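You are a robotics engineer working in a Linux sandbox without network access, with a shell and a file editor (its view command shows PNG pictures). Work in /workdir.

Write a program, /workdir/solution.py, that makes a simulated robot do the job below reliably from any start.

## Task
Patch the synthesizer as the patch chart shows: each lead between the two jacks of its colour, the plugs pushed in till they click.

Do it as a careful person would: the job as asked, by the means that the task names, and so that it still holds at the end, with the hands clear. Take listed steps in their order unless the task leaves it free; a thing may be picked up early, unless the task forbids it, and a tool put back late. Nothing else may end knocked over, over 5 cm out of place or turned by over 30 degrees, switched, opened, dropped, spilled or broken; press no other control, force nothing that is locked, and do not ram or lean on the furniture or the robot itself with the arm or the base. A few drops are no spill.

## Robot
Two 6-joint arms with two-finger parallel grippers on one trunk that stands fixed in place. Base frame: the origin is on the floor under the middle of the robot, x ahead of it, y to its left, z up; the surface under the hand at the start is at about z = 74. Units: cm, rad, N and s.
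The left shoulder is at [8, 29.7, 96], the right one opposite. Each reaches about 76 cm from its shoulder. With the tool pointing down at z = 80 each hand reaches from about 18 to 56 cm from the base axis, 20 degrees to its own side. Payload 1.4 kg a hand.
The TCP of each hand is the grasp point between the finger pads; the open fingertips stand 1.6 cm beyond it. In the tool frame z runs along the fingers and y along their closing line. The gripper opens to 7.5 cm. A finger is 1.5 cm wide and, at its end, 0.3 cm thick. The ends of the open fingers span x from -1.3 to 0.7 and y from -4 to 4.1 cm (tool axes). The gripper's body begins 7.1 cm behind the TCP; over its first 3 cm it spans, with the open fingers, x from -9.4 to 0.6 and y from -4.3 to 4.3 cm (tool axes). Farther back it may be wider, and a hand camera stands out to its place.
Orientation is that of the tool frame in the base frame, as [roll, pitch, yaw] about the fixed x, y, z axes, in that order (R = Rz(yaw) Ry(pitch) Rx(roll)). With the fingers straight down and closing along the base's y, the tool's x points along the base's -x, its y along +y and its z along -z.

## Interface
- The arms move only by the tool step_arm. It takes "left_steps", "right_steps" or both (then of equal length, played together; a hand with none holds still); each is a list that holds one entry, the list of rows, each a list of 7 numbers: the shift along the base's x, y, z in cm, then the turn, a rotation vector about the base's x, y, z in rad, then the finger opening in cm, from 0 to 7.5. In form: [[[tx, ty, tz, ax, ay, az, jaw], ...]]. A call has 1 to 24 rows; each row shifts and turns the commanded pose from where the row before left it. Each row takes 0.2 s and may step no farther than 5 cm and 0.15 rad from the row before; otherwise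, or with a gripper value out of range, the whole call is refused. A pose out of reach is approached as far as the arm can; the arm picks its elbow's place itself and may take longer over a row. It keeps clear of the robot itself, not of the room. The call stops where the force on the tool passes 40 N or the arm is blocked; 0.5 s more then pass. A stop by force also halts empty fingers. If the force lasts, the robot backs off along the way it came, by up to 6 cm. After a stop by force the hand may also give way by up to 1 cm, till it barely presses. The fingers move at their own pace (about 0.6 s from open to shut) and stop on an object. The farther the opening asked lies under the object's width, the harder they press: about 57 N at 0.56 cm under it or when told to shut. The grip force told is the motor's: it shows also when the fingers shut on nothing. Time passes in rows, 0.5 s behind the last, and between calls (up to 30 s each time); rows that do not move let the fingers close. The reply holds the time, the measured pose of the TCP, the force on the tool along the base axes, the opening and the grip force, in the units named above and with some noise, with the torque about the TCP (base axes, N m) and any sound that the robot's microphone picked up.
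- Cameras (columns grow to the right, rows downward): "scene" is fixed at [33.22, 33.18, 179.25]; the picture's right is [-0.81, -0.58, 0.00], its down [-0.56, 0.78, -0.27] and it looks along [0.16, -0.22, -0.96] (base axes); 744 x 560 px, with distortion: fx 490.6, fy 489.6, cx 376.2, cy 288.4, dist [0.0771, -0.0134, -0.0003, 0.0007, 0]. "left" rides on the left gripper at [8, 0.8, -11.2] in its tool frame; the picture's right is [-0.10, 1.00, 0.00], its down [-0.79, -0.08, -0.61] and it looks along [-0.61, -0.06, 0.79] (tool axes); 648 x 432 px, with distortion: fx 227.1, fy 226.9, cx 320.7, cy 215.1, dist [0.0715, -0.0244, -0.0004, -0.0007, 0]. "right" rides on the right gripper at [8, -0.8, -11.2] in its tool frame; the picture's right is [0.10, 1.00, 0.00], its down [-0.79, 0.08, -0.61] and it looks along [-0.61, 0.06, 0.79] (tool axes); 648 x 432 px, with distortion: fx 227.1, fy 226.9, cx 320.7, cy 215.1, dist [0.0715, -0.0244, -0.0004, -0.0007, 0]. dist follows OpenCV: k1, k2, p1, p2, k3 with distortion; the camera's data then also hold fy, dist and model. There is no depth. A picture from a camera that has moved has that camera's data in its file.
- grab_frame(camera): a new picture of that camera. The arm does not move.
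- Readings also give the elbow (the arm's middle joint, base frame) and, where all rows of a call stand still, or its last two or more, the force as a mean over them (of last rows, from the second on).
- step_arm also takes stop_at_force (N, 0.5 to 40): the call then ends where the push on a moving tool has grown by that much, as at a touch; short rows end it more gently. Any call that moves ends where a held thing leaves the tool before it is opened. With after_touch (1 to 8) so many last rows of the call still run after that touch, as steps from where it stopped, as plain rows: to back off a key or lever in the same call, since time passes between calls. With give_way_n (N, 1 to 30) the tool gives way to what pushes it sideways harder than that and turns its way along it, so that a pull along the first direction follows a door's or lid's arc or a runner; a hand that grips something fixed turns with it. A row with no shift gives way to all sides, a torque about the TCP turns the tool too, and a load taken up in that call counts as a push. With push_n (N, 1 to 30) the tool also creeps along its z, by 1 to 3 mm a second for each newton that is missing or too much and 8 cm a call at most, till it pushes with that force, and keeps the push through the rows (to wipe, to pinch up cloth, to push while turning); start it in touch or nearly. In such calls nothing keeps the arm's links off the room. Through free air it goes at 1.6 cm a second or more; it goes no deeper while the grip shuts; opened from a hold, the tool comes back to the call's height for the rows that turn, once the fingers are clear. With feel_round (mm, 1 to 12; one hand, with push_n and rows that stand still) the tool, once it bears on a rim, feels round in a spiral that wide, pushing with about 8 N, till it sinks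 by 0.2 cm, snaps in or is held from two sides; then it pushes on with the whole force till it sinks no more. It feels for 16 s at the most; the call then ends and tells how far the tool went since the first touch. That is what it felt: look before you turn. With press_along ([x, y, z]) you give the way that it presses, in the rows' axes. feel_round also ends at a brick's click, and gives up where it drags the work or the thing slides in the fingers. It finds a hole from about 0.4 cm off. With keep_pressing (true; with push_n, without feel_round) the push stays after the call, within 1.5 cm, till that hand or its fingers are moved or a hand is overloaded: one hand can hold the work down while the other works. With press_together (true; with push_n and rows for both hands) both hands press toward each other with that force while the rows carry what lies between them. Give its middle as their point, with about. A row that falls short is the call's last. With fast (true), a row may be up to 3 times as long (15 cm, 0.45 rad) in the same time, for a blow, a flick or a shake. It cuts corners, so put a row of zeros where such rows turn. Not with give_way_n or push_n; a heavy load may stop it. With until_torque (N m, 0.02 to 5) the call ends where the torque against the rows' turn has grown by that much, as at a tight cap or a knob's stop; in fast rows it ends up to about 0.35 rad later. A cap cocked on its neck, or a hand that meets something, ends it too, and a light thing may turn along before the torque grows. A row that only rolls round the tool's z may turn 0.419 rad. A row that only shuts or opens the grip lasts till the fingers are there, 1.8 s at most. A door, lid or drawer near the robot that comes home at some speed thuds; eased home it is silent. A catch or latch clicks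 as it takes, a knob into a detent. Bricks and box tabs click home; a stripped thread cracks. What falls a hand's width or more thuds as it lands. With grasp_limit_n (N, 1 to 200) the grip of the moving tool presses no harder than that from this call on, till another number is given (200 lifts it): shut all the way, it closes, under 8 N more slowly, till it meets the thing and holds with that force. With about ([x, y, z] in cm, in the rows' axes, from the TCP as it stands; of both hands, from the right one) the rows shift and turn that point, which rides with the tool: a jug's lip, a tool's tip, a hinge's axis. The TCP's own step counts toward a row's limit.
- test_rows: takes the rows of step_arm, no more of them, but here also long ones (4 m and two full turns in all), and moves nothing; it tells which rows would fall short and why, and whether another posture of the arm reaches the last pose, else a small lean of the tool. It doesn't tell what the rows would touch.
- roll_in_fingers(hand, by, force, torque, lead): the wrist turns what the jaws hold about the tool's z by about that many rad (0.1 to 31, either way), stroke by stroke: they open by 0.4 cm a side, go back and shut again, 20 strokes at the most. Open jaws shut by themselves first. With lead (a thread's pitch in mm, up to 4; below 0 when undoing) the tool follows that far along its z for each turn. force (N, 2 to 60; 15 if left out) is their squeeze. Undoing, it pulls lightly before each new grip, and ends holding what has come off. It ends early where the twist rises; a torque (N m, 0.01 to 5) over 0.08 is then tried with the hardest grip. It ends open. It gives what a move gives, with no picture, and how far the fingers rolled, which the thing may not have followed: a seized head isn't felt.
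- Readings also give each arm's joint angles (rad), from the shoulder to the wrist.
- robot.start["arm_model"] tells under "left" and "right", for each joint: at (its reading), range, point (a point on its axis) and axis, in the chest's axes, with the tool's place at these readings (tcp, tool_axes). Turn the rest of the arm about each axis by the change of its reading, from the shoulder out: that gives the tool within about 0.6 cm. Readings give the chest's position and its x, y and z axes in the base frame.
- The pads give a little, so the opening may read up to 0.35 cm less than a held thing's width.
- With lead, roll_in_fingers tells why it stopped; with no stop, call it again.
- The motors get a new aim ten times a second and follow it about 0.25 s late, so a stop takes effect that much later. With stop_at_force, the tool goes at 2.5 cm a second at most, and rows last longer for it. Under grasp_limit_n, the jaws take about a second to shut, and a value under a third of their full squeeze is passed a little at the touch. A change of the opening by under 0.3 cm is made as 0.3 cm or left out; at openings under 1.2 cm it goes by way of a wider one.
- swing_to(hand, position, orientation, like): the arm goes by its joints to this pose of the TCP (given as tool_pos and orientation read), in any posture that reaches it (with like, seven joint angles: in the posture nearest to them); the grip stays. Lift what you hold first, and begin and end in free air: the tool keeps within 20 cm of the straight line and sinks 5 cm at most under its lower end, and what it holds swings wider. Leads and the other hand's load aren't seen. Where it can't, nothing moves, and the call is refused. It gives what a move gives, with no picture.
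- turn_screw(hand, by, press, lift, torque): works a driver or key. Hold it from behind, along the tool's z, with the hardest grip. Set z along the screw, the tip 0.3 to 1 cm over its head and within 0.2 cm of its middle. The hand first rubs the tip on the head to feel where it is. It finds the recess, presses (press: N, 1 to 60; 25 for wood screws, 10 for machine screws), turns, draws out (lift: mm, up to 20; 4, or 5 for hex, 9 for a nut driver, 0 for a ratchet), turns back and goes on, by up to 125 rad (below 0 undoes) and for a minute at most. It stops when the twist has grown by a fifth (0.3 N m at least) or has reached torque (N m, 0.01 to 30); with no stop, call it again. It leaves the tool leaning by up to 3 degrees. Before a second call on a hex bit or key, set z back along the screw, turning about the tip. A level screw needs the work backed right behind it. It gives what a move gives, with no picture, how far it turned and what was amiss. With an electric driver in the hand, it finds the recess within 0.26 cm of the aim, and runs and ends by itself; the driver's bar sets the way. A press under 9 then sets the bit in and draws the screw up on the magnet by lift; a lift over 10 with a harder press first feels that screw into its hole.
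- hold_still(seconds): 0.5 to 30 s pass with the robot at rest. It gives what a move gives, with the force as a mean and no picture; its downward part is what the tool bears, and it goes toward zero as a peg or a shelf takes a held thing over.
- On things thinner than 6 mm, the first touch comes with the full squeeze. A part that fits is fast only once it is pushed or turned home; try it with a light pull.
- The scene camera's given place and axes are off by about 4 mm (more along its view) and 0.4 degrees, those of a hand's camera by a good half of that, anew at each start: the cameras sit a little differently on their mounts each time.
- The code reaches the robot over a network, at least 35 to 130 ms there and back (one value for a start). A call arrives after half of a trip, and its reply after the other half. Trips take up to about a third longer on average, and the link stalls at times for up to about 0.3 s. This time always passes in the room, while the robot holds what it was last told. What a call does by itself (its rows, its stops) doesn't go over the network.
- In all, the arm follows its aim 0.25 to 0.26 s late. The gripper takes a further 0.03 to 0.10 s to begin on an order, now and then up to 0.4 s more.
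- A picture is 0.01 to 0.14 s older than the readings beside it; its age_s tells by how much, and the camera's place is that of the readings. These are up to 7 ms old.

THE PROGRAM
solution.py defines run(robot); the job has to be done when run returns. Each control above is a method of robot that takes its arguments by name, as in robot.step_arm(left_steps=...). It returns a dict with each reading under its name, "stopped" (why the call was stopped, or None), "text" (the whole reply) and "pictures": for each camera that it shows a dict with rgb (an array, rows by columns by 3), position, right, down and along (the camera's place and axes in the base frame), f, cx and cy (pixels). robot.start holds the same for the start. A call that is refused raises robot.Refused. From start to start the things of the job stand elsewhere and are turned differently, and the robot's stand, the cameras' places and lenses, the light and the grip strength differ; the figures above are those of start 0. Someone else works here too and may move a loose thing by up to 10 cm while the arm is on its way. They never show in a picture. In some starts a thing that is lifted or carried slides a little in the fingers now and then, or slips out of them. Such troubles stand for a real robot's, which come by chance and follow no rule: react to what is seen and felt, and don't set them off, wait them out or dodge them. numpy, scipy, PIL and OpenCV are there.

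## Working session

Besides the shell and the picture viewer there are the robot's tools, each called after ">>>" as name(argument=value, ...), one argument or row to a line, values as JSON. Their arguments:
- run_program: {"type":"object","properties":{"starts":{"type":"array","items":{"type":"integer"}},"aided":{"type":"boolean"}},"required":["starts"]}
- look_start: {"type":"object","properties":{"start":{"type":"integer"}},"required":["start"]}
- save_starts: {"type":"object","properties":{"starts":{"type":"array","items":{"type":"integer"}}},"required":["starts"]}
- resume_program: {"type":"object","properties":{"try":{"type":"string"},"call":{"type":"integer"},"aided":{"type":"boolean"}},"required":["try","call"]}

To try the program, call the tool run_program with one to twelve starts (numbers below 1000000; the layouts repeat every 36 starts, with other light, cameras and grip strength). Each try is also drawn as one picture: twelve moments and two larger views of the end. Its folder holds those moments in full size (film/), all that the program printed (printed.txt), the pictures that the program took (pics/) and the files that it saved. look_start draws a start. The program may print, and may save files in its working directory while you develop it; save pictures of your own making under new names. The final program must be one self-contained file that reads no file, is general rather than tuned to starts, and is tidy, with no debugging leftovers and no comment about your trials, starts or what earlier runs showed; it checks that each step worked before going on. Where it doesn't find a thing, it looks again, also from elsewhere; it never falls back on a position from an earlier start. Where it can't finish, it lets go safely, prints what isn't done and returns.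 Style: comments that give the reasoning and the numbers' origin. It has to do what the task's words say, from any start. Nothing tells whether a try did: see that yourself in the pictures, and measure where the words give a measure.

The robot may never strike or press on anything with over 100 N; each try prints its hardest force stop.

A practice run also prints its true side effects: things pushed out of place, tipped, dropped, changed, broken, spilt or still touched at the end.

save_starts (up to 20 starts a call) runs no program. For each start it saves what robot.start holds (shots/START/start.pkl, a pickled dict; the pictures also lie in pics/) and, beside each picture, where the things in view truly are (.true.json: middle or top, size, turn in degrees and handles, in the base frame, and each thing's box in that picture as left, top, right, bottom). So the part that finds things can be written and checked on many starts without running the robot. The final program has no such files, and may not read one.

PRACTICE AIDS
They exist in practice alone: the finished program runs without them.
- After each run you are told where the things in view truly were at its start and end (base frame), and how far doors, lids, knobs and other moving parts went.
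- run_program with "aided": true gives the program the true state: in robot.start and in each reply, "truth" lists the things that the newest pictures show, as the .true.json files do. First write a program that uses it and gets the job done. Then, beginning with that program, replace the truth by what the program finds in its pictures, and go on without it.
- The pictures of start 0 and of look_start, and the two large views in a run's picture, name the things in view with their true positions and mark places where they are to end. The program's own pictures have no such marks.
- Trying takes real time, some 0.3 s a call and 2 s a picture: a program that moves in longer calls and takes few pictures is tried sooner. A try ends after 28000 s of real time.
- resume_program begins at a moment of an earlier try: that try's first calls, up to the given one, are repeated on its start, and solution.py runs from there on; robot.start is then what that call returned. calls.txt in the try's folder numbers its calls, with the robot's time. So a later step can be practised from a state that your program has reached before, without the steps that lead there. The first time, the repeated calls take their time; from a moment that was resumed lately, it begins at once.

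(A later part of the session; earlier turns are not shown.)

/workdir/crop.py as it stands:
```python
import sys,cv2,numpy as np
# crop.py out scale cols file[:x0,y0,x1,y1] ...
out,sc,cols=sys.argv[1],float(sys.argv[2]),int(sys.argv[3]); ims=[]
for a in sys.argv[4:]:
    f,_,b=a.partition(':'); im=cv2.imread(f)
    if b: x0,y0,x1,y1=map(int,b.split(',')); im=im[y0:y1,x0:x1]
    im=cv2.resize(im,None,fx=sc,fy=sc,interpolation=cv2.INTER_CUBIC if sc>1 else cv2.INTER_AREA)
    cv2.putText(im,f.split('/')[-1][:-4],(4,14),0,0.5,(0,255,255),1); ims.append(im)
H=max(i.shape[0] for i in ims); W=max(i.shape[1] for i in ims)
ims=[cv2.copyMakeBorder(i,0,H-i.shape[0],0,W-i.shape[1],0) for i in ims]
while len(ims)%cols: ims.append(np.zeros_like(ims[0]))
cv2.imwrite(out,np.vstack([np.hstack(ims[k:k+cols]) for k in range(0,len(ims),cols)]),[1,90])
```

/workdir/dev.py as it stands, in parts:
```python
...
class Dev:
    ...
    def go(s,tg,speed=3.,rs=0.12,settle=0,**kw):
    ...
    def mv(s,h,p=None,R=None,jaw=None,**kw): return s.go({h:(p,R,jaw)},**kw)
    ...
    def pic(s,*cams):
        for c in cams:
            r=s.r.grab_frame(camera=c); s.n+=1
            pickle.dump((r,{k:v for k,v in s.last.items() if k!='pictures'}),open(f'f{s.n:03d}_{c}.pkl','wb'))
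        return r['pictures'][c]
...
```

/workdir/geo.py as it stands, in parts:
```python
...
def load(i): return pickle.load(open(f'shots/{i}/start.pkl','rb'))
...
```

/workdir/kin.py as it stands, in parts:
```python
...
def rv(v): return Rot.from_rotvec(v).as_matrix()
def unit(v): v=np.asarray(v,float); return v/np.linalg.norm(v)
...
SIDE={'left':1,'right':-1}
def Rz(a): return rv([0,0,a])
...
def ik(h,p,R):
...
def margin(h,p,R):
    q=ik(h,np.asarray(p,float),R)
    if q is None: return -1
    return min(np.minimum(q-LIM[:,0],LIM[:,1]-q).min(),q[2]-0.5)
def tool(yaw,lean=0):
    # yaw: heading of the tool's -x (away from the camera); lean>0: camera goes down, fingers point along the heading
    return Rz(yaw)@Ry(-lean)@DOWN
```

View /workdir/v/a.jpg

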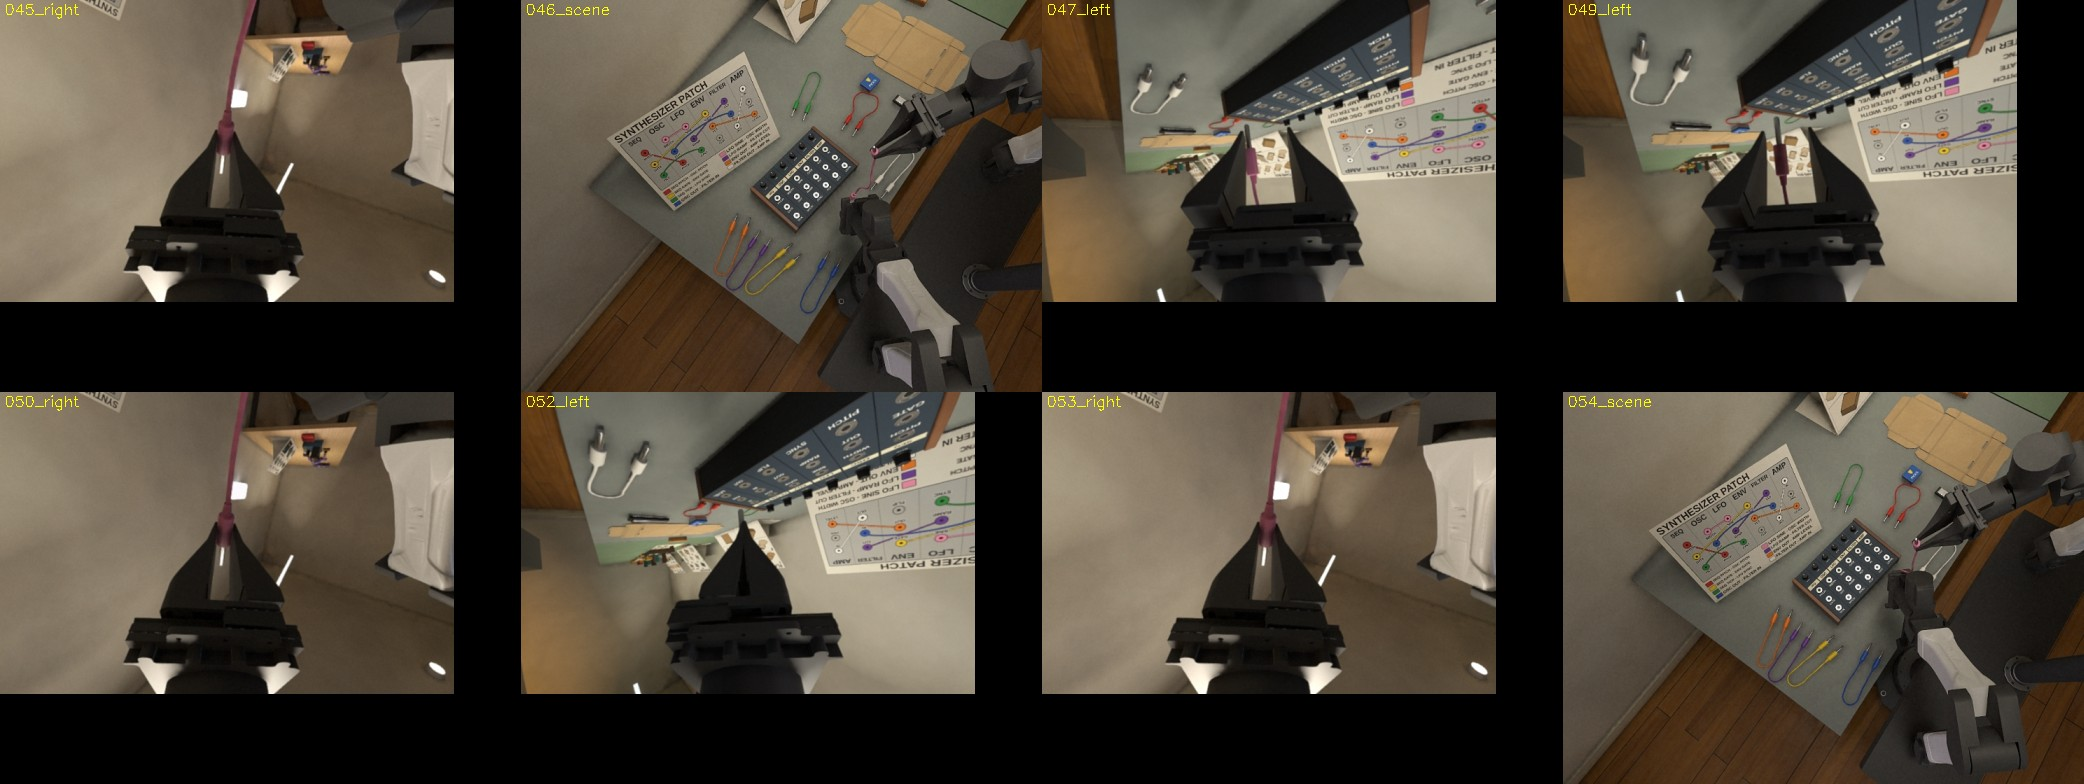

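```bash
cd /workdir; cat > solution.py <<'E'
import sys; sys.path.insert(0,'/workdir')
from dev import *
rad=np.radians
def low(d,name,cam='left',k=0):
    r=d.r.grab_frame(camera=cam)
    P=[t for t in r['truth'] if t['name']==name]; P.sort(key=lambda t:t['centre'][2]); print(P[k]); return np.array(P[k]['centre'])
def run(robot):
    d=Dev(robot)
    d.mv('right',[34,2,127],tool(rad(55),rad(75)),speed=1)
    R=tool(rad(-45),rad(90)); z=R[:,2]; hd=unit([z[0],z[1],0])
    c=np.array([34.5,-0.3,93.3])
    g=c+[0,0,-2.4]
    p=g-R@np.array([-0.3,0,0.3])
    print(ik('left',p,R))
    d.mv('left',p-8*hd,R,6.0); c=low(d,'pink plug')
    d.mv('left',p,speed=1); low(d,'pink plug')
    d.mv('left',jaw=0,settle=3); low(d,'pink plug'); d.pic('scene')
    # tilt the rear away from the right hand and lower the other plug on that side
    R2=rv(hd*rad(-30))@R
    print(R2@[-1,0,0])
    d.go({'left':(p+[0,0,6],R2,None),'right':([46,6,108],tool(rad(45),rad(60)),None)},speed=1.5); d.pic('right','scene')
    d.mv('right',jaw=3,settle=2); d.pic('scene')
    d.mv('right',[34,-14,108],tool(rad(45),rad(20)),3.0); d.pic('right','scene'); c=low(d,'pink plug',k=1)
E
```

```text
(no output)
```

>>> resume_program(
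  try="runs/005_start0",
  call=23,
  aided=true,
)

```text
start 0: the program ran to its end; ended at 39 s after 17 calls; force stops 0; side effects: patch pink plug b is still touched; picture: runs/007_start0/film.png
truly, at the start (base frame, cm): red patch lead middle [48.6, -35.2, 74.3]; red plug middle [45.8, -26.0, 74.7], turned -27.0 degrees; red plug middle [49.9, -25.7, 74.7], turned -56.0 degrees; yellow patch lead middle [42.4, 32.2, 74.3]; yellow plug middle [38.0, 23.0, 74.7], turned -39.0 degrees; yellow plug middle [42.0, 22.0, 74.7], turned -95.0 degrees; green patch lead middle [67.8, -30.3, 74.3]; green plug middle [63.2, -21.3, 74.7], turned -14.0 degrees; green plug middle [67.3, -20.2, 74.7], turned -57.0 degrees; blue patch lead middle [27.7, 27.2, 74.3]; blue plug middle [26.3, 17.2, 74.7], turned -74.0 degrees; blue plug middle [30.5, 17.5, 74.7], turned -17.0 degrees; pink patch lead middle [39.9, -32.1, 74.3]; pink plug middle [37.7, -22.1, 74.7], turned -26.0 degrees; pink plug middle [41.9, -22.1, 74.7], turned -30.0 degrees; purple patch lead middle [48.9, 34.4, 74.3]
truly, at the end (base frame, cm): red patch lead middle [48.6, -35.2, 74.3]; red plug middle [45.8, -26.0, 74.7], turned -27.0 degrees; red plug middle [49.9, -25.7, 74.7], turned -56.0 degrees; yellow patch lead middle [42.4, 32.2, 74.3]; yellow plug middle [38.0, 23.0, 74.7], turned -39.0 degrees; yellow plug middle [42.0, 22.0, 74.7], turned -95.0 degrees; green patch lead middle [67.8, -30.3, 74.3]; green plug middle [63.2, -21.3, 74.7], turned -14.0 degrees; green plug middle [67.3, -20.2, 74.7], turned -57.0 degrees; blue patch lead middle [27.7, 27.2, 74.3]; blue plug middle [26.3, 17.2, 74.7], turned -74.0 degrees; blue plug middle [30.5, 17.5, 74.7], turned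 -17.0 degrees; pink patch lead middle [41.2, 7.0, 95.6]; pink plug middle [42.7, 7.2, 82.2], turned -24.0 degrees; pink plug middle [36.0, 2.2, 98.4], turned -112.0 degrees; purple patch lead middle [48.9, 34.4, 74.3]
24.8 go l:[27.93, 9.93, 92.0] F[-0.7, 0.3, 0.7] w7.49 g0.0 r:[33.95, 1.93, 126.88] F[-1.3, -2.0, -1.4] w1.25 g56.9 {}
[ 0.84  0.44  2.78 -1.65  1.62  0.  ]
26.6 go l:[28.74, 6.57, 91.15] F[-1.4, 1.5, 0.7] w6.0 g0.1 r:[33.94, 1.94, 126.89] F[-1.2, -1.4, -2.3] w1.25 g56.4 {'left hand out of reach, approached as far as the arm can': 'row 6 (row 6: joint 3 at its end (1 is at the shoulder); short by 0.4 cm and 0.07 rad)'}
{'name': 'pink plug', 'centre': [34.5, -1.8, 93.3], 'size': [1.4, 1.4, 7.2], 'yaw': -123.0, 'tilt': 5, 'foot_top_z': [89.7, 97.0]}
29.1 go l:[34.23, -0.18, 90.59] F[-1.8, 2.5, 3.1] w6.0 g0.1 r:[33.94, 1.94, 126.9] F[-0.1, -1.8, -1.9] w1.25 g57.2 {}
{'name': 'pink plug', 'centre': [34.4, 0.1, 93.2], 'size': [1.4, 1.4, 7.2], 'yaw': -123.0, 'tilt': 3, 'foot_top_z': [89.6, 96.9]}
31.0 go l:[34.22, -0.19, 90.48] F[0.2, -0.6, 0.8] w0.38 g57.1 r:[33.94, 1.94, 126.9] F[-0.4, -1.3, -1.3] w1.25 g57.7 {}
{'name': 'pink plug', 'centre': [34.9, 0.4, 93.3], 'size': [1.4, 1.4, 7.2], 'yaw': -122.0, 'tilt': 6, 'foot_top_z': [89.6, 97.0]}
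[0.35 0.35 0.87]
35.1 go l:[34.2, -0.21, 96.28] F[-0.1, -0.8, -2.3] w0.38 g57.1 r:[45.94, 6.21, 108.01] F[-1.2, -0.5, 2.1] w1.25 g57.1 {}
36.7 go l:[34.25, -0.16, 96.31] F[0.5, -1.4, -1.5] w0.38 g56.7 r:[46.02, 6.2, 108.07] F[-0.8, -0.5, 0.8] w2.96 g0.1 {'heard': 'thud'}
39.0 go l:[34.25, -0.16, 96.31] F[1.8, -1.1, -1.7] w0.38 g57.0 r:[34.14, -13.78, 108.2] F[2.3, 1.8, 0.4] w2.96 g0.1 {}
{'name': 'pink plug', 'centre': [36.0, 2.2, 98.4], 'size': [1.4, 1.4, 7.2], 'yaw': -112.0, 'tilt': 28, 'foot_top_z': [94.8, 101.9]}
```

```bash
cd /workdir; ls runs/007_start0/pics/*.png | tail -n 9 | xargs python3 crop.py v/a.jpg 0.8 3
```

```text
(no output)
```

View /workdir/v/a.jpg

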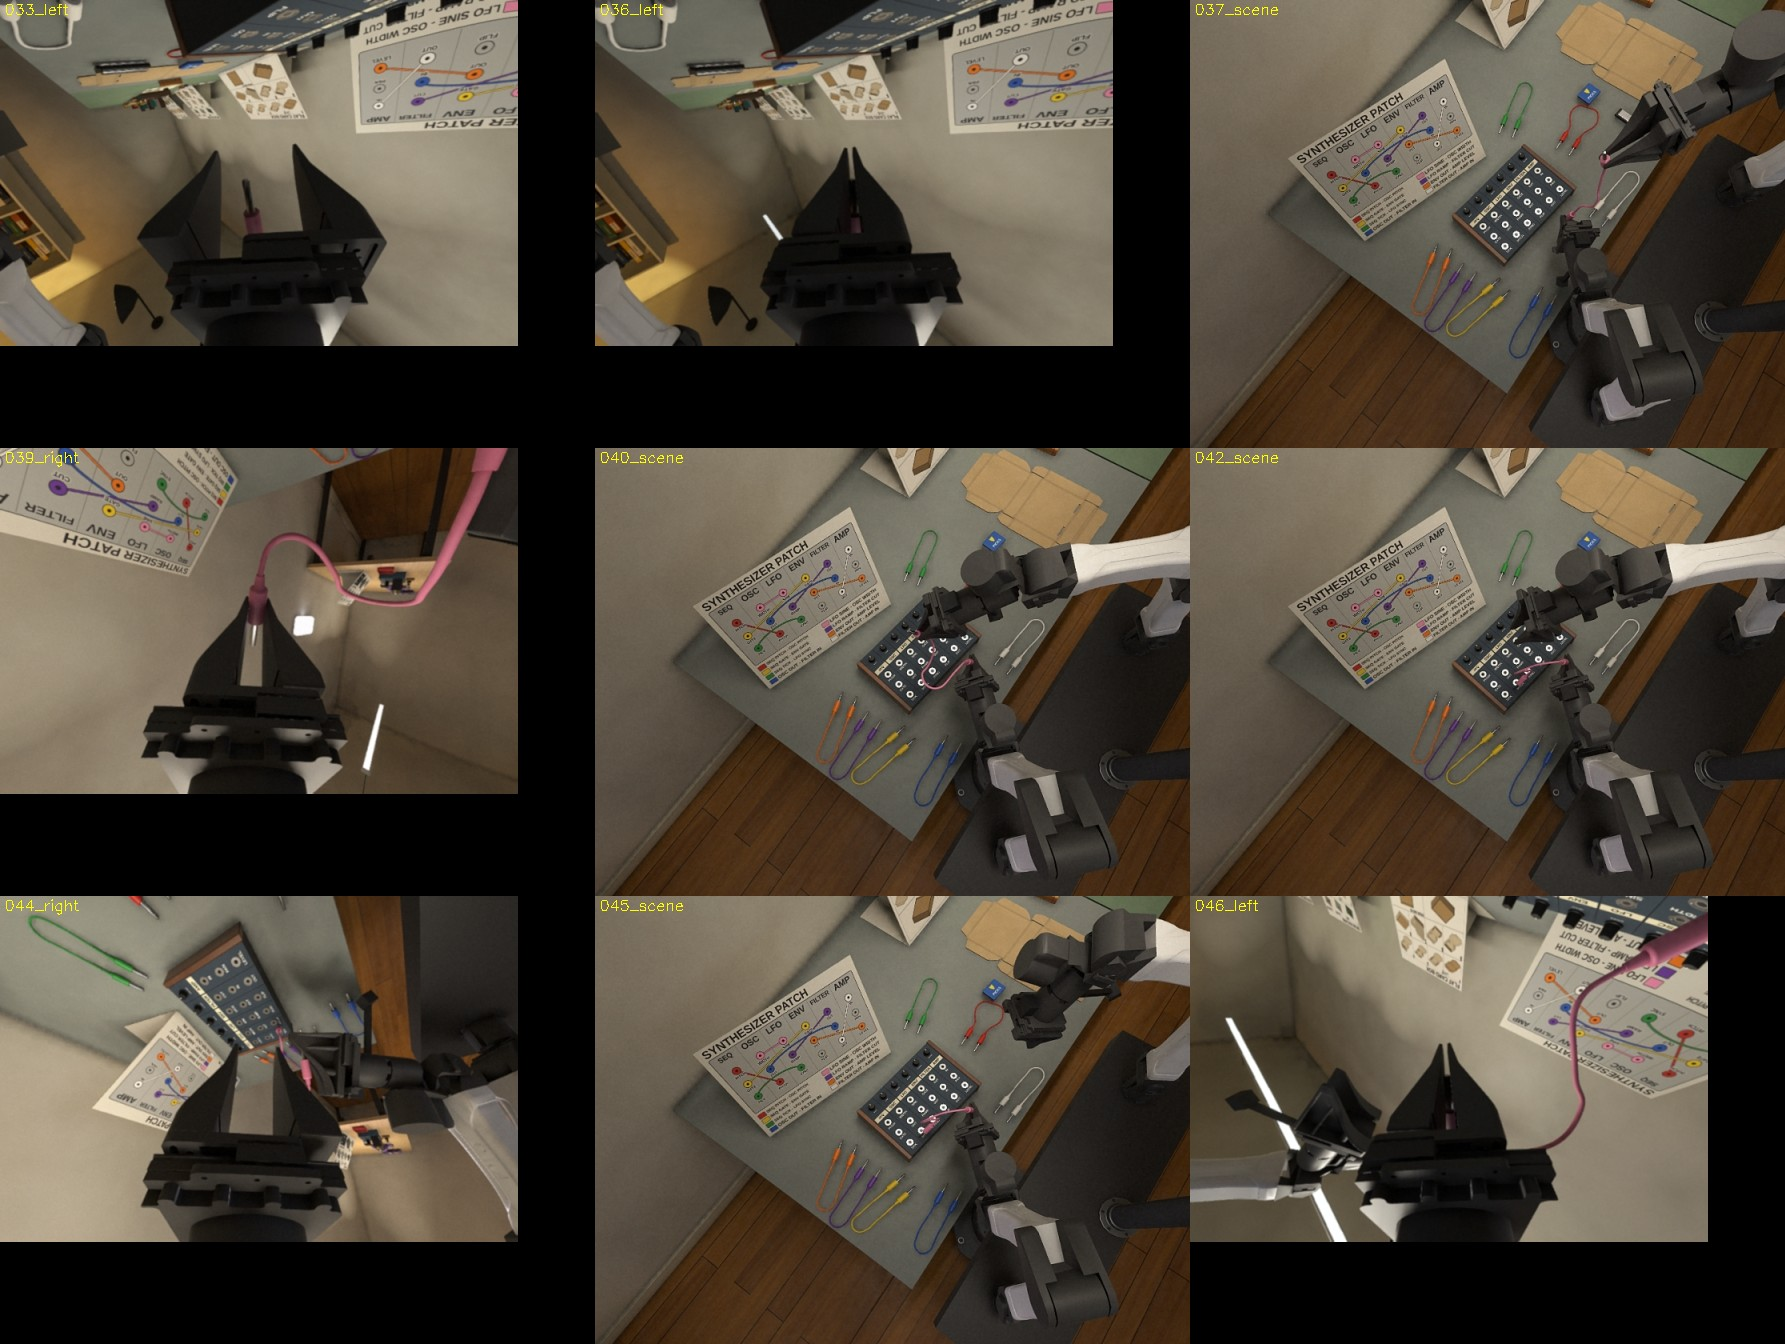

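```bash
cd /workdir; cat > vis.py <<'E'
import numpy as np, cv2
from kin import *
TABLE=74.; PANEL=79.1
NAMES=[['PITCH','WIDTH','SINE','GATE','CUT','IN'],['GATE','OUT','RAMP','OUT','IN','PAN'],['TICK','PITCH','SYNC','FLIP','OUT','LEVEL']]
def jack(c,r): return np.array([4.0*(1-r),4.4*(2.5-c),0.])
JACKS=np.array([jack(c,r) for r in range(3) for c in range(6)])
class Cam:
    def __init__(s,p):
        s.rgb=p['rgb']; s.t=np.array(p['position'],float)
        s.R=Rot.from_matrix(np.array([p['right'],p['down'],p['along']]).T).as_matrix()
        s.f=np.array([p['f'],p.get('fy',p['f'])]); s.c=np.array([p['cx'],p['cy']]); s.k=np.array(p.get('dist',[0]*5),float)
    def at(s,R,t):
        o=object.__new__(Cam); o.__dict__=dict(s.__dict__); o.R=R; o.t=t; return o
    def px(s,P):
        d=(np.asarray(P,float)-s.t)@s.R; z=np.maximum(d[...,2],1e-3); x=d[...,0]/z; y=d[...,1]/z
        k1,k2,p1,p2,k3=s.k; r=np.minimum(x*x+y*y,3.); g=1+r*(k1+r*(k2+r*k3))
        return np.stack([x*g+2*p1*x*y+p2*(r+2*x*x),y*g+p1*(r+2*y*y)+2*p2*x*y],-1)*s.f+s.c
    def flat(s,img,o,ex,ey,nx,ny,interp=cv2.INTER_LINEAR):
        P=o+np.arange(ny)[:,None,None]*ey+np.arange(nx)[None,:,None]*ex
        uv=s.px(P).astype(np.float32)
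        return cv2.remap(img,uv[...,0],uv[...,1],interp)
def panel_drawing(s):
    # rows run from the far edge (x=12) to the near one (x=-7), columns from y=14.45 to -14.45
    k=40; im=np.full((19*k,int(28.9*k),3),(52,62,72),np.uint8)
    q=lambda x,y:(int(round((14.45-y)*k)),int(round((12-x)*k)))
    for sg in (1,-1): cv2.rectangle(im,q(12,14.45*sg),q(-7,13.2*sg),(120,78,55),-1)
    for c in range(6):
        y=jack(c,0)[1]
        cv2.rectangle(im,q(7,y+2.1),q(5.55,y-2.1),(215,200,160),-1)
        w=0.27*len(['SEQ','OSC','LFO','ENV','FILTER','AMP'][c])+0.15
        cv2.rectangle(im,q(6.6,y+w),q(5.95,y-w),(130,120,100),-1)
        cv2.circle(im,q(10,y),int(0.95*k),(25,25,25),-1)
        for r in range(3):
            x=jack(c,r)[0]; w=0.25*len(NAMES[r][c])
            cv2.circle(im,q(x,y),int(0.95*k),(150,145,135),-1); cv2.circle(im,q(x,y),int(0.35*k),(20,20,20),-1)
            cv2.rectangle(im,q(x-1.25,y+w),q(x-1.8,y-w),(150,150,145),-1)
    return cv2.resize(im,None,fx=s/k,fy=s/k,interpolation=cv2.INTER_AREA)
def band(im,a,b):
    g=np.log(im[...,0].astype(np.float32)+25)
    return cv2.GaussianBlur(g,(0,0),a)-cv2.GaussianBlur(g,(0,0),b)
def find_synth(cam):
    s=4; T=band(panel_drawing(s),0.8,4); best=(-1,)
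    for yaw in np.radians(np.arange(-24,25,2.)):
        Rm=Rz(yaw); o=np.array([48,-4,PANEL])+Rm@[34,48,0]
        im=cam.flat(cam.rgb,o,-Rm[:,1]/s,-Rm[:,0]/s,96*s,66*s)
        _,v,_,(i,j)=cv2.minMaxLoc(cv2.matchTemplate(band(im,0.6,4),T,cv2.TM_CCOEFF_NORMED))
        if v>best[0]: best=(v,o-Rm@[(j-.5)/s+12,(i-.5)/s+14.45,0],yaw)
    return best
E
python3 - <<'E'
from vis import *; from geo import load
import time,pickle
np.set_printoptions(precision=1,suppress=True)
out={}
for i in range(36):
    t=time.time(); v,p,y=find_synth(Cam(load(i)['pictures']['scene'])); out[i]=(p,y)
    print(i,round(v,2),p[:2],round(np.degrees(y)),end=' | ' if i%4!=3 else '\n')
print(time.time()-t); pickle.dump(out,open('synths.pkl','wb'))
E
```

```text
0 0.81 [46.9  0.1] -8 | 1 0.39 [ 41.  -30.3] -2 | 2 0.5 [41.6 -0.6] 0 | 3 0.74 [47.1 -1.2] 6
4 0.76 [44.3 -5.5] 6 | 5 0.87 [49.9  4.9] 0 | 6 0.76 [43.6  0.4] 0 | 7 0.76 [37.9 -2.5] -2
8 0.73 [48.  -5.9] 12 | 9 0.71 [39.5  5.8] -4 | 10 0.59 [ 42.6 -14.1] 0 | 11 0.69 [44.5  5.3] 2
12 0.6 [ 49.4 -11.3] 2 | 13 0.59 [ 38.6 -16.4] 6 | 14 0.85 [ 47.2 -15.8] -2 | 15 0.76 [36.6 -0. ] -10
16 0.81 [49.  -1.3] 2 | 17 0.72 [39.9 -5.4] 2 | 18 0.77 [42.7 -5.8] 2 | 19 0.85 [42.1 -0.1] 0
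20 0.6 [ 43.6 -11. ] -4 | 21 0.81 [ 39.8 -10.5] 6 | 22 0.71 [47. -5.] -6 | 23 0.81 [47.5 -1.8] -2
24 0.75 [42.2 -6. ] 2 | 25 0.77 [ 40.4 -13.1] 2 | 26 0.61 [46.3 -9.5] 4 | 27 0.5 [35.9 -0.3] 6
28 0.74 [44.   4.9] 10 | 29 0.81 [48.8 -4.9] -2 | 30 0.75 [44.9 -8.8] 0 | 31 0.76 [43.7 -1.4] -2
32 0.74 [ 35.9 -10.4] -8 | 33 0.57 [ 49.9 -14.5] -4 | 34 0.78 [ 49.6 -15.6] 0 | 35 0.73 [40.8  6.2] 2
0.23422479629516602
```

```bash
cd /workdir; cat > solution.py <<'E'
import sys; sys.path.insert(0,'/workdir')
from dev import *
from vis import *
import time
rad=np.radians
def run(robot):
    print('wall',time.time())
    d=Dev(robot)
    park={h:([26,38*s,98],tool(0,rad(10)),7.5) for h,s in SIDE.items()}
    d.go(park)
    v,c,yaw=find_synth(Cam(d.pic('scene'))); print(v,c,yaw)
    rng=np.random.default_rng(1)
    for h,s in SIDE.items():
        n=0
        for k in range(2000):
            hd=np.arctan2(c[1]-30*s,c[0]-6)
            R=tool(hd+rng.uniform(-1.2,1.2),rng.uniform(-0.3,1.0))@Rz(rng.uniform(-.3,.3))
            dist=rng.uniform(18,36)
            tgt=c+[rng.uniform(-3,4),rng.uniform(-7,7),0]
            cam=tgt-R@unit([-0.25,0,1])*dist
            p=cam-R@[8,0,-11.2]
            body=p+R@[-9.4,0,-7.1]
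            if p[2]<85 or cam[2]<87 or body[2]<87 or margin(h,p,R)<0.12 or p[1]*s<-16: continue
            p0,R0=d.cmd[h]; w=Rot.from_matrix(R@R0.T).as_rotvec()
            if min(margin(h,p0+(p-p0)*t,rv(w*t)@R0) for t in np.linspace(0,1,12))<0.05: continue
            d.mv(h,p,R,speed=4,rs=0.15,settle=1); d.pic(h); n+=1
            if n==20: break
        d.mv(h,*park[h])
    print('wall',time.time())
E
```

```text
(no output)
```

>>> run_program(
  starts=[0,5,13],
)

```text
start 0: the program ran to its end; ended at 103 s after 84 calls; force stops 0; side effects: none; picture: runs/008_start0/film.png
truly, at the start (base frame, cm): red patch lead middle [48.6, -35.2, 74.3]; red plug middle [45.8, -26.0, 74.7], turned -27.0 degrees; red plug middle [49.9, -25.7, 74.7], turned -56.0 degrees; yellow patch lead middle [42.4, 32.2, 74.3]; yellow plug middle [38.0, 23.0, 74.7], turned -39.0 degrees; yellow plug middle [42.0, 22.0, 74.7], turned -95.0 degrees; green patch lead middle [67.8, -30.3, 74.3]; green plug middle [63.2, -21.3, 74.7], turned -14.0 degrees; green plug middle [67.3, -20.2, 74.7], turned -57.0 degrees; blue patch lead middle [27.7, 27.2, 74.3]; blue plug middle [26.3, 17.2, 74.7], turned -74.0 degrees; blue plug middle [30.5, 17.5, 74.7], turned -17.0 degrees; pink patch lead middle [39.9, -32.1, 74.3]; pink plug middle [37.7, -22.1, 74.7], turned -26.0 degrees; pink plug middle [41.9, -22.1, 74.7], turned -30.0 degrees; purple patch lead middle [48.9, 34.4, 74.3]
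truly, at the end (base frame, cm): red patch lead middle [48.6, -35.2, 74.3]; red plug middle [45.8, -26.0, 74.7], turned -27.0 degrees; red plug middle [49.9, -25.7, 74.7], turned -56.0 degrees; yellow patch lead middle [42.4, 32.2, 74.3]; yellow plug middle [38.0, 23.0, 74.7], turned -39.0 degrees; yellow plug middle [42.0, 22.0, 74.7], turned -95.0 degrees; green patch lead middle [67.8, -30.3, 74.3]; green plug middle [63.2, -21.3, 74.7], turned -14.0 degrees; green plug middle [67.3, -20.2, 74.7], turned -57.0 degrees; blue patch lead middle [27.7, 27.2, 74.3]; blue plug middle [26.3, 17.2, 74.7], turned -74.0 degrees; blue plug middle [30.5, 17.5, 74.7], turned -17.0 degrees; pink patch lead middle [39.9, -32.1, 74.3]; pink plug middle [37.7, -22.1, 74.7], turned -26.0 degrees; pink plug middle [41.9, -22.1, 74.7], turned -30.0 degrees; purple patch lead middle [48.9, 34.4, 74.3]
}
58.3 go l:[26.1, 38.01, 98.13] F[-2.1, -0.9, -1.2] w7.49 g0.2 r:[39.72, -3.62, 96.8] F[-5.0, -4.6, -2.9] w7.49 g0.1 {}
60.2 go l:[26.09, 38.02, 98.13] F[-0.9, -0.5, -0.2] w7.49 g0.1 r:[39.01, -7.88, 90.92] F[1.1, 2.6, 1.3] w7.49 g0.0 {}
62.3 go l:[26.1, 38.02, 98.13] F[-2.2, -0.5, -0.3] w7.49 g0.0 r:[40.94, -6.3, 100.03] F[-6.1, -2.3, -3.3] w7.49 g0.0 {}
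65.8 go l:[26.1, 38.02, 98.13] F[-0.2, -0.1, -0.4] w7.49 g0.0 r:[46.75, -6.96, 87.73] F[-1.7, -0.2, 0.7] w7.49 g0.0 {}
67.7 go l:[26.1, 38.02, 98.13] F[-1.3, 0.4, -0.1] w7.49 g0.1 r:[43.92, -1.93, 96.84] F[-1.1, 0.0, -2.1] w7.49 g0.1 {}
69.4 go l:[26.1, 38.02, 98.13] F[-0.7, 0.2, -0.5] w7.49 g0.2 r:[43.4, 6.17, 86.56] F[-0.1, -0.1, 0.4] w7.49 g0.1 {}
71.7 go l:[26.1, 38.01, 98.13] F[-0.3, -0.3, -0.2] w7.49 g0.0 r:[35.9, -17.26, 90.87] F[0.5, -0.1, -1.2] w7.49 g0.1 {}
74.2 go l:[26.1, 38.02, 98.13] F[-1.1, -0.6, 0.3] w7.49 g0.1 r:[42.42, 0.82, 93.29] F[0.2, -1.0, 0.9] w7.49 g0.1 {}
75.5 go l:[26.1, 38.02, 98.13] F[-0.2, -0.6, -0.8] w7.49 g0.1 r:[43.52, 4.06, 89.95] F[-2.7, -3.7, -1.6] w7.49 g0.0 {}
77.2 go l:[26.1, 38.02, 98.13] F[-1.0, -0.9, 0.0] w7.49 g0.1 r:[32.97, -1.9, 95.43] F[1.4, 2.6, -2.6] w7.49 g0.1 {}
78.7 go l:[26.1, 38.02, 98.13] F[0.0, -0.7, 0.2] w7.49 g0.0 r:[43.08, -5.45, 95.55] F[-2.1, -2.2, -0.8] w7.49 g0.0 {}
81.4 go l:[26.1, 38.02, 98.13] F[-0.4, 0.3, -0.7] w7.49 g0.1 r:[42.33, -7.71, 94.67] F[2.2, 0.9, 0.7] w7.49 g0.1 {}
84.1 go l:[26.1, 38.02, 98.13] F[-0.2, -0.4, -0.4] w7.49 g0.2 r:[41.47, -4.94, 95.51] F[2.7, 2.1, 0.9] w7.49 g0.0 {}
86.0 go l:[26.1, 38.02, 98.13] F[-1.0, -0.9, 0.9] w7.49 g0.0 r:[36.57, -9.41, 98.9] F[-0.9, -0.9, -0.5] w7.49 g0.1 {}
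87.7 go l:[26.1, 38.02, 98.13] F[-0.6, -1.2, -0.1] w7.49 g0.0 r:[44.09, -3.56, 97.21] F[-4.0, -3.6, -2.3] w7.49 g0.0 {}
90.2 go l:[26.1, 38.02, 98.13] F[-0.4, -0.6, 0.3] w7.49 g0.1 r:[47.12, -0.87, 88.5] F[-2.1, -0.7, -0.7] w7.49 g0.1 {}
92.1 go l:[26.1, 38.01, 98.13] F[-0.7, 0.0, -0.3] w7.49 g0.1 r:[41.83, -9.49, 91.64] F[2.8, 1.2, 0.8] w7.49 g0.0 {}
94.2 go l:[26.1, 38.02, 98.13] F[0.4, 0.0, 0.0] w7.49 g0.0 r:[46.32, -12.39, 99.19] F[-4.3, -1.0, -1.4] w7.49 g0.0 {}
96.9 go l:[26.1, 38.02, 98.13] F[-1.0, 0.0, -0.7] w7.49 g0.0 r:[31.49, 0.9, 91.59] F[-0.9, -5.1, -0.3] w7.49 g0.0 {}
99.2 go l:[26.1, 38.02, 98.13] F[-0.1, 0.5, 0.2] w7.49 g0.1 r:[44.7, -4.58, 86.82] F[-5.3, -1.7, 1.3] w7.49 g0.0 {}
102.7 go l:[26.1, 38.01, 98.13] F[-0.2, -0.5, -0.8] w7.49 g0.0 r:[26.31, -37.68, 97.91] F[0.6, -0.6, 0.0] w7.49 g0.0 {}
wall 1798190898.0484602

start 5: the program ran to its end; ended at 100 s after 84 calls; force stops 0; side effects: none; picture: runs/008_start5/film.png
truly, at the start (base frame, cm): red patch lead middle [54.0, -30.5, 74.3]; red plug middle [51.3, -21.6, 74.7], turned -15.0 degrees; red plug middle [55.5, -21.0, 74.7], turned -13.0 degrees; yellow patch lead middle [40.4, 23.9, 74.3]; yellow plug middle [34.3, 15.7, 74.7], turned -64.0 degrees; yellow plug middle [38.2, 13.9, 74.7], turned -160.0 degrees; green patch lead middle [65.5, -26.3, 74.3]; green plug middle [66.9, -16.3, 74.7], turned -49.0 degrees; green plug middle [70.9, -17.7, 74.7], turned -92.0 degrees; blue patch lead middle [32.6, 40.8, 74.3]; blue plug middle [34.8, 30.9, 74.7], turned -36.0 degrees; blue plug middle [38.6, 32.6, 74.7], turned 2.0 degrees; pink patch lead middle [44.1, -31.0, 74.3]; pink plug middle [42.9, -21.0, 74.7], turned -46.0 degrees; pink plug middle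 [46.9, -22.0, 74.7], turned -161.0 degrees; purple patch lead middle [47.2, 38.3, 74.3]
truly, at the end (base frame, cm): red patch lead middle [54.0, -30.5, 74.3]; red plug middle [51.3, -21.6, 74.7], turned -15.0 degrees; red plug middle [55.5, -21.0, 74.7], turned -13.0 degrees; yellow patch lead middle [40.4, 23.9, 74.3]; yellow plug middle [34.3, 15.7, 74.7], turned -64.0 degrees; yellow plug middle [38.2, 13.9, 74.7], turned -160.0 degrees; green patch lead middle [65.5, -26.3, 74.3]; green plug middle [66.9, -16.3, 74.7], turned -49.0 degrees; green plug middle [70.9, -17.7, 74.7], turned -92.0 degrees; blue patch lead middle [32.6, 40.8, 74.3]; blue plug middle [34.8, 30.9, 74.7], turned -36.0 degrees; blue plug middle [38.6, 32.6, 74.7], turned 2.0 degrees; pink patch lead middle [44.1, -31.0, 74.3]; pink plug middle [42.9, -21.0, 74.7], turned -46.0 degrees; pink plug middle [46.9, -22.0, 74.7], turned -161.0 degrees; purple patch lead middle [47.2, 38.3, 74.3]
.4] w7.5 g0.0 r:[26.06, -37.95, 97.93] F[-0.9, -0.7, -0.6] w7.5 g0.1 {}
55.6 go l:[26.31, 38.29, 98.28] F[0.9, 0.3, 0.7] w7.5 g0.0 r:[42.64, 0.79, 96.9] F[-4.7, -3.3, -1.4] w7.5 g0.1 {}
57.5 go l:[26.31, 38.29, 98.28] F[1.8, -0.2, 0.2] w7.5 g0.1 r:[41.91, -3.37, 90.89] F[1.9, 2.6, 0.9] w7.5 g0.1 {}
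60.1 go l:[26.31, 38.29, 98.28] F[0.4, 0.8, 0.1] w7.5 g0.0 r:[49.72, -2.22, 87.7] F[-5.3, -2.3, -0.5] w7.5 g0.0 {}
61.9 go l:[26.3, 38.29, 98.28] F[1.0, 0.8, 0.7] w7.5 g0.1 r:[47.19, 2.7, 96.84] F[0.9, -0.4, -0.6] w7.5 g0.1 {}
63.5 go l:[26.3, 38.29, 98.28] F[2.0, -0.3, 0.2] w7.5 g0.1 r:[46.51, 10.72, 86.67] F[-4.1, -3.8, -0.3] w7.5 g0.1 {}
65.7 go l:[26.31, 38.28, 98.28] F[0.8, -1.4, 0.6] w7.5 g0.0 r:[39.36, -12.89, 90.74] F[2.7, 0.0, -0.2] w7.5 g0.1 {}
68.1 go l:[26.3, 38.28, 98.28] F[0.0, -0.3, 0.2] w7.5 g0.1 r:[45.23, 5.23, 93.39] F[6.7, 6.1, 1.0] w7.5 g0.1 {}
69.5 go l:[26.3, 38.28, 98.28] F[1.8, 0.2, 0.8] w7.5 g0.1 r:[35.66, 2.32, 95.76] F[1.9, 2.8, 1.0] w7.5 g0.0 {}
72.0 go l:[26.3, 38.28, 98.28] F[0.3, -0.3, -0.2] w7.5 g0.1 r:[45.81, -3.28, 94.82] F[-3.7, -1.8, 0.3] w7.5 g0.1 {}
74.6 go l:[26.3, 38.29, 98.28] F[0.2, 1.0, -0.4] w7.5 g0.0 r:[44.15, -0.41, 95.52] F[-3.6, -3.4, -1.9] w7.5 g0.0 {}
76.4 go l:[26.3, 38.28, 98.28] F[0.6, -0.1, 0.2] w7.5 g0.1 r:[39.59, -5.28, 98.89] F[3.8, 2.6, 1.9] w7.5 g0.2 {}
77.8 go l:[26.3, 38.28, 98.28] F[1.4, 0.9, 0.4] w7.5 g0.0 r:[45.04, -5.23, 91.81] F[0.2, 0.0, 0.5] w7.5 g0.1 {}
79.8 go l:[26.3, 38.28, 98.28] F[1.0, 0.2, 0.3] w7.5 g0.0 r:[49.45, -7.78, 99.29] F[-4.6, -2.6, -2.8] w7.5 g0.1 {}
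82.5 go l:[26.29, 38.28, 98.28] F[0.3, 0.1, 0.3] w7.5 g0.0 r:[34.42, 5.02, 91.55] F[-1.7, -3.0, 0.2] w7.5 g0.2 {}
84.7 go l:[26.29, 38.28, 98.28] F[0.8, 0.6, 0.4] w7.5 g0.0 r:[47.71, 0.25, 86.95] F[-0.2, 0.3, 2.3] w7.5 g0.0 {}
86.5 go l:[26.29, 38.29, 98.28] F[-1.0, 0.1, -0.2] w7.5 g0.1 r:[38.86, 6.29, 90.33] F[-0.7, -0.4, 1.6] w7.5 g0.0 {}
88.5 go l:[26.3, 38.28, 98.28] F[1.3, -0.9, -0.2] w7.5 g0.0 r:[50.03, 4.76, 89.31] F[-8.7, -6.3, -1.0] w7.5 g0.1 {}
90.1 go l:[26.3, 38.28, 98.28] F[0.2, 1.4, -0.6] w7.5 g0.1 r:[50.5, 0.17, 86.6] F[-1.8, -1.4, -0.3] w7.5 g0.1 {}
93.1 go l:[26.29, 38.28, 98.29] F[0.8, 0.3, -0.2] w7.5 g0.0 r:[43.25, 0.13, 99.28] F[-3.0, -2.9, -2.6] w7.5 g0.0 {}
96.2 go l:[26.29, 38.28, 98.29] F[1.1, 0.3, -0.3] w7.5 g0.1 r:[47.89, 7.8, 86.61] F[-4.2, -2.5, -2.0] w7.5 g0.0 {}
100.4 go l:[26.29, 38.28, 98.29] F[0.0, -0.1, -0.1] w7.5 g0.0 r:[26.22, -38.06, 97.95] F[-0.8, 1.3, -1.4] w7.5 g0.0 {}
wall 1798190902.9969113

start 13: the program ran to its end; ended at 98 s after 84 calls; force stops 0; side effects: none; picture: runs/008_start13/film.png
truly, at the start (base frame, cm): red patch lead middle [38.5, -49.7, 74.3]; red plug middle [35.9, -40.1, 74.7], turned -28.0 degrees; red plug middle [40.1, -40.0, 74.7], turned -60.0 degrees; yellow patch lead middle [29.2, 21.1, 74.3]; yellow plug middle [28.3, 11.0, 74.7], turned -147.0 degrees; yellow plug middle [32.5, 11.5, 74.7], turned -36.0 degrees; green patch lead middle [46.1, -51.0, 74.3]; green plug middle [45.2, -40.7, 74.7], turned -23.0 degrees; green plug middle [49.3, -41.7, 74.7], turned -114.0 degrees; blue patch lead middle [24.3, 14.1, 74.3]; blue plug middle [18.7, 6.0, 74.7], turned -113.0 degrees; blue plug middle [22.4, 4.0, 74.7], turned -37.0 degrees; pink patch lead middle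 [26.5, -48.1, 74.3]; pink plug middle [27.2, -37.9, 74.7], turned -34.0 degrees; pink plug middle [31.2, -39.1, 74.7], turned -46.0 degrees; purple patch lead middle [39.1, 17.2, 74.3]
truly, at the end (base frame, cm): red patch lead middle [38.5, -49.7, 74.3]; red plug middle [35.9, -40.1, 74.7], turned -28.0 degrees; red plug middle [40.1, -40.0, 74.7], turned -60.0 degrees; yellow patch lead middle [29.2, 21.1, 74.3]; yellow plug middle [28.3, 11.0, 74.7], turned -147.0 degrees; yellow plug middle [32.5, 11.5, 74.7], turned -36.0 degrees; green patch lead middle [46.1, -51.0, 74.3]; green plug middle [45.2, -40.7, 74.7], turned -23.0 degrees; green plug middle [49.3, -41.7, 74.7], turned -114.0 degrees; blue patch lead middle [24.3, 14.1, 74.3]; blue plug middle [18.7, 6.0, 74.7], turned -113.0 degrees; blue plug middle [22.4, 4.0, 74.7], turned -37.0 degrees; pink patch lead middle [26.5, -48.1, 74.3]; pink plug middle [27.2, -37.9, 74.7], turned -34.0 degrees; pink plug middle [31.2, -39.1, 74.7], turned -46.0 degrees; purple patch lead middle [39.1, 17.2, 74.3]
.5 go l:[25.82, 37.95, 98.03] F[-1.5, 0.1, -1.4] w7.5 g0.1 r:[41.6, -10.75, 90.44] F[-2.9, -1.6, -0.7] w7.5 g0.0 {}
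53.3 go l:[25.83, 37.95, 98.03] F[-2.4, -0.6, -0.2] w7.5 g0.1 r:[39.66, -14.56, 89.34] F[-5.5, -1.7, -1.5] w7.5 g0.0 {}
55.3 go l:[25.83, 37.95, 98.04] F[-0.7, -0.5, -0.3] w7.5 g0.0 r:[41.42, -23.39, 88.52] F[1.9, -0.1, 0.7] w7.5 g0.1 {}
57.5 go l:[25.83, 37.95, 98.04] F[-0.8, 0.4, -0.3] w7.5 g0.0 r:[34.81, -19.55, 97.0] F[0.5, -0.3, -1.5] w7.5 g0.0 {}
60.0 go l:[25.83, 37.95, 98.04] F[-0.4, 0.1, -1.4] w7.5 g0.0 r:[38.57, -17.59, 88.52] F[-3.6, -1.5, -1.2] w7.5 g0.1 {}
61.8 go l:[25.83, 37.95, 98.04] F[-1.5, -0.4, -0.2] w7.5 g0.0 r:[32.26, -24.0, 91.71] F[2.1, 0.2, 1.2] w7.5 g0.0 {}
63.8 go l:[25.84, 37.95, 98.04] F[-0.6, -0.2, -0.4] w7.5 g0.1 r:[37.92, -20.11, 94.9] F[-5.9, -2.3, -1.7] w7.5 g0.1 {}
66.4 go l:[25.84, 37.95, 98.04] F[-0.8, -0.9, 0.3] w7.5 g0.0 r:[35.84, -27.76, 99.12] F[0.3, 0.2, -0.6] w7.5 g0.1 {}
69.0 go l:[25.83, 37.96, 98.04] F[-0.1, 0.2, -0.1] w7.5 g0.2 r:[23.94, -12.36, 91.56] F[-0.4, -2.0, -0.1] w7.5 g0.0 {}
71.2 go l:[25.84, 37.95, 98.04] F[-1.0, -0.2, 0.2] w7.5 g0.0 r:[35.64, -19.68, 87.05] F[-2.4, -1.1, 0.4] w7.5 g0.1 {}
73.1 go l:[25.84, 37.95, 98.05] F[0.6, -1.0, -0.1] w7.5 g0.0 r:[27.48, -11.01, 90.19] F[0.0, 1.4, -1.5] w7.5 g0.1 {}
75.1 go l:[25.84, 37.95, 98.05] F[-0.8, -0.4, -0.3] w7.5 g0.1 r:[37.5, -16.08, 89.39] F[-4.9, -0.2, -0.7] w7.5 g0.1 {}
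76.7 go l:[25.84, 37.95, 98.05] F[-1.0, 0.1, 0.5] w7.5 g0.0 r:[37.97, -21.3, 86.54] F[-3.3, 0.6, 0.6] w7.5 g0.1 {}
78.5 go l:[25.83, 37.96, 98.05] F[-0.2, -0.5, -0.1] w7.5 g0.0 r:[37.48, -10.59, 86.39] F[-2.2, -0.7, 0.2] w7.5 g0.1 {}
82.3 go l:[25.84, 37.95, 98.05] F[-0.1, -0.3, 0.0] w7.5 g0.1 r:[40.01, -12.65, 94.34] F[-1.8, -1.0, -0.4] w7.5 g0.0 {}
84.0 go l:[25.84, 37.95, 98.05] F[0.5, 0.3, -0.3] w7.5 g0.0 r:[32.31, -18.47, 99.26] F[-2.2, -2.0, -2.7] w7.5 g0.1 {}
87.0 go l:[25.84, 37.95, 98.04] F[-0.4, -0.5, -0.1] w7.5 g0.1 r:[36.26, -13.42, 86.66] F[-1.9, 0.1, -0.3] w7.5 g0.1 {}
90.2 go l:[25.84, 37.95, 98.04] F[-0.3, -0.4, -0.2] w7.5 g0.0 r:[36.69, -21.08, 98.22] F[-0.7, 0.2, 0.4] w7.5 g0.0 {}
91.6 go l:[25.84, 37.95, 98.04] F[-0.8, -0.2, 0.4] w7.5 g0.1 r:[41.14, -16.0, 91.09] F[-3.2, -1.4, -0.6] w7.5 g0.1 {}
94.6 go l:[25.84, 37.95, 98.04] F[0.5, -0.5, -0.6] w7.5 g0.0 r:[36.84, -18.56, 91.55] F[-0.5, -0.8, 0.6] w7.5 g0.0 {}
97.9 go l:[25.84, 37.95, 98.04] F[0.3, -1.0, 0.7] w7.5 g0.1 r:[25.86, -38.01, 97.81] F[-2.5, 1.7, -2.7] w7.5 g0.1 {}
wall 1798190905.7346058
```

```bash
cd /workdir; ls runs; grep -h wall runs/0{08,09,10}*/printed.txt; grep -h -v '{}' runs/0{08,09,10}*/printed.txt | cut -c1-300
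```

```text
002_start1
004_start0
005_start0
006_start0
007_start0
008_start0
008_start13
008_start5
wall 1798190708.0357468
wall 1798190898.0484602
wall 1798190713.131094
wall 1798190905.7346058
wall 1798190712.2447016
wall 1798190902.9969113
wall 1798190708.0357468
0.8315250277519226 [46.94  0.11 79.1 ] -0.13962634015954636
wall 1798190898.0484602
wall 1798190713.131094
0.848442554473877 [ 38.71 -16.25  79.1 ] 0.06981317007977318
wall 1798190905.7346058
wall 1798190712.2447016
0.8728371262550354 [49.88  4.92 79.1 ] 0.0
wall 1798190902.9969113grep: runs/009*/printed.txt: No such file or directory
grep: runs/010*/printed.txt: No such file or directory
grep: runs/009*/printed.txt: No such file or directory
grep: runs/010*/printed.txt: No such file or directory
```

```bash
cd /workdir; python3 - <<'E'
from vis import *; import pickle,glob
ims=[]
for st,c,yaw in [(0,[46.94,.11,79.1],-0.14),(5,[49.88,4.92,79.1],0),(13,[38.71,-16.25,79.1],0.07)]:
    fs=sorted(glob.glob(f'runs/008_start{st}/f0*_[lr]*.pkl'))
    for f in fs[1::13]:
        r,_=pickle.load(open(f,'rb')); cam=Cam(list(r['pictures'].values())[0]); Rm=Rz(yaw); s=16
        ims.append(cam.flat(cam.rgb,np.array(c)+Rm@[14,17,0],-Rm[:,1]/s,-Rm[:,0]/s,34*s,24*s)[:,:,::-1])
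cv2.imwrite('v/a.jpg',np.vstack([np.hstack(ims[k:k+3]) for k in range(0,9,3)]))
E
```

```text
(no output)
```

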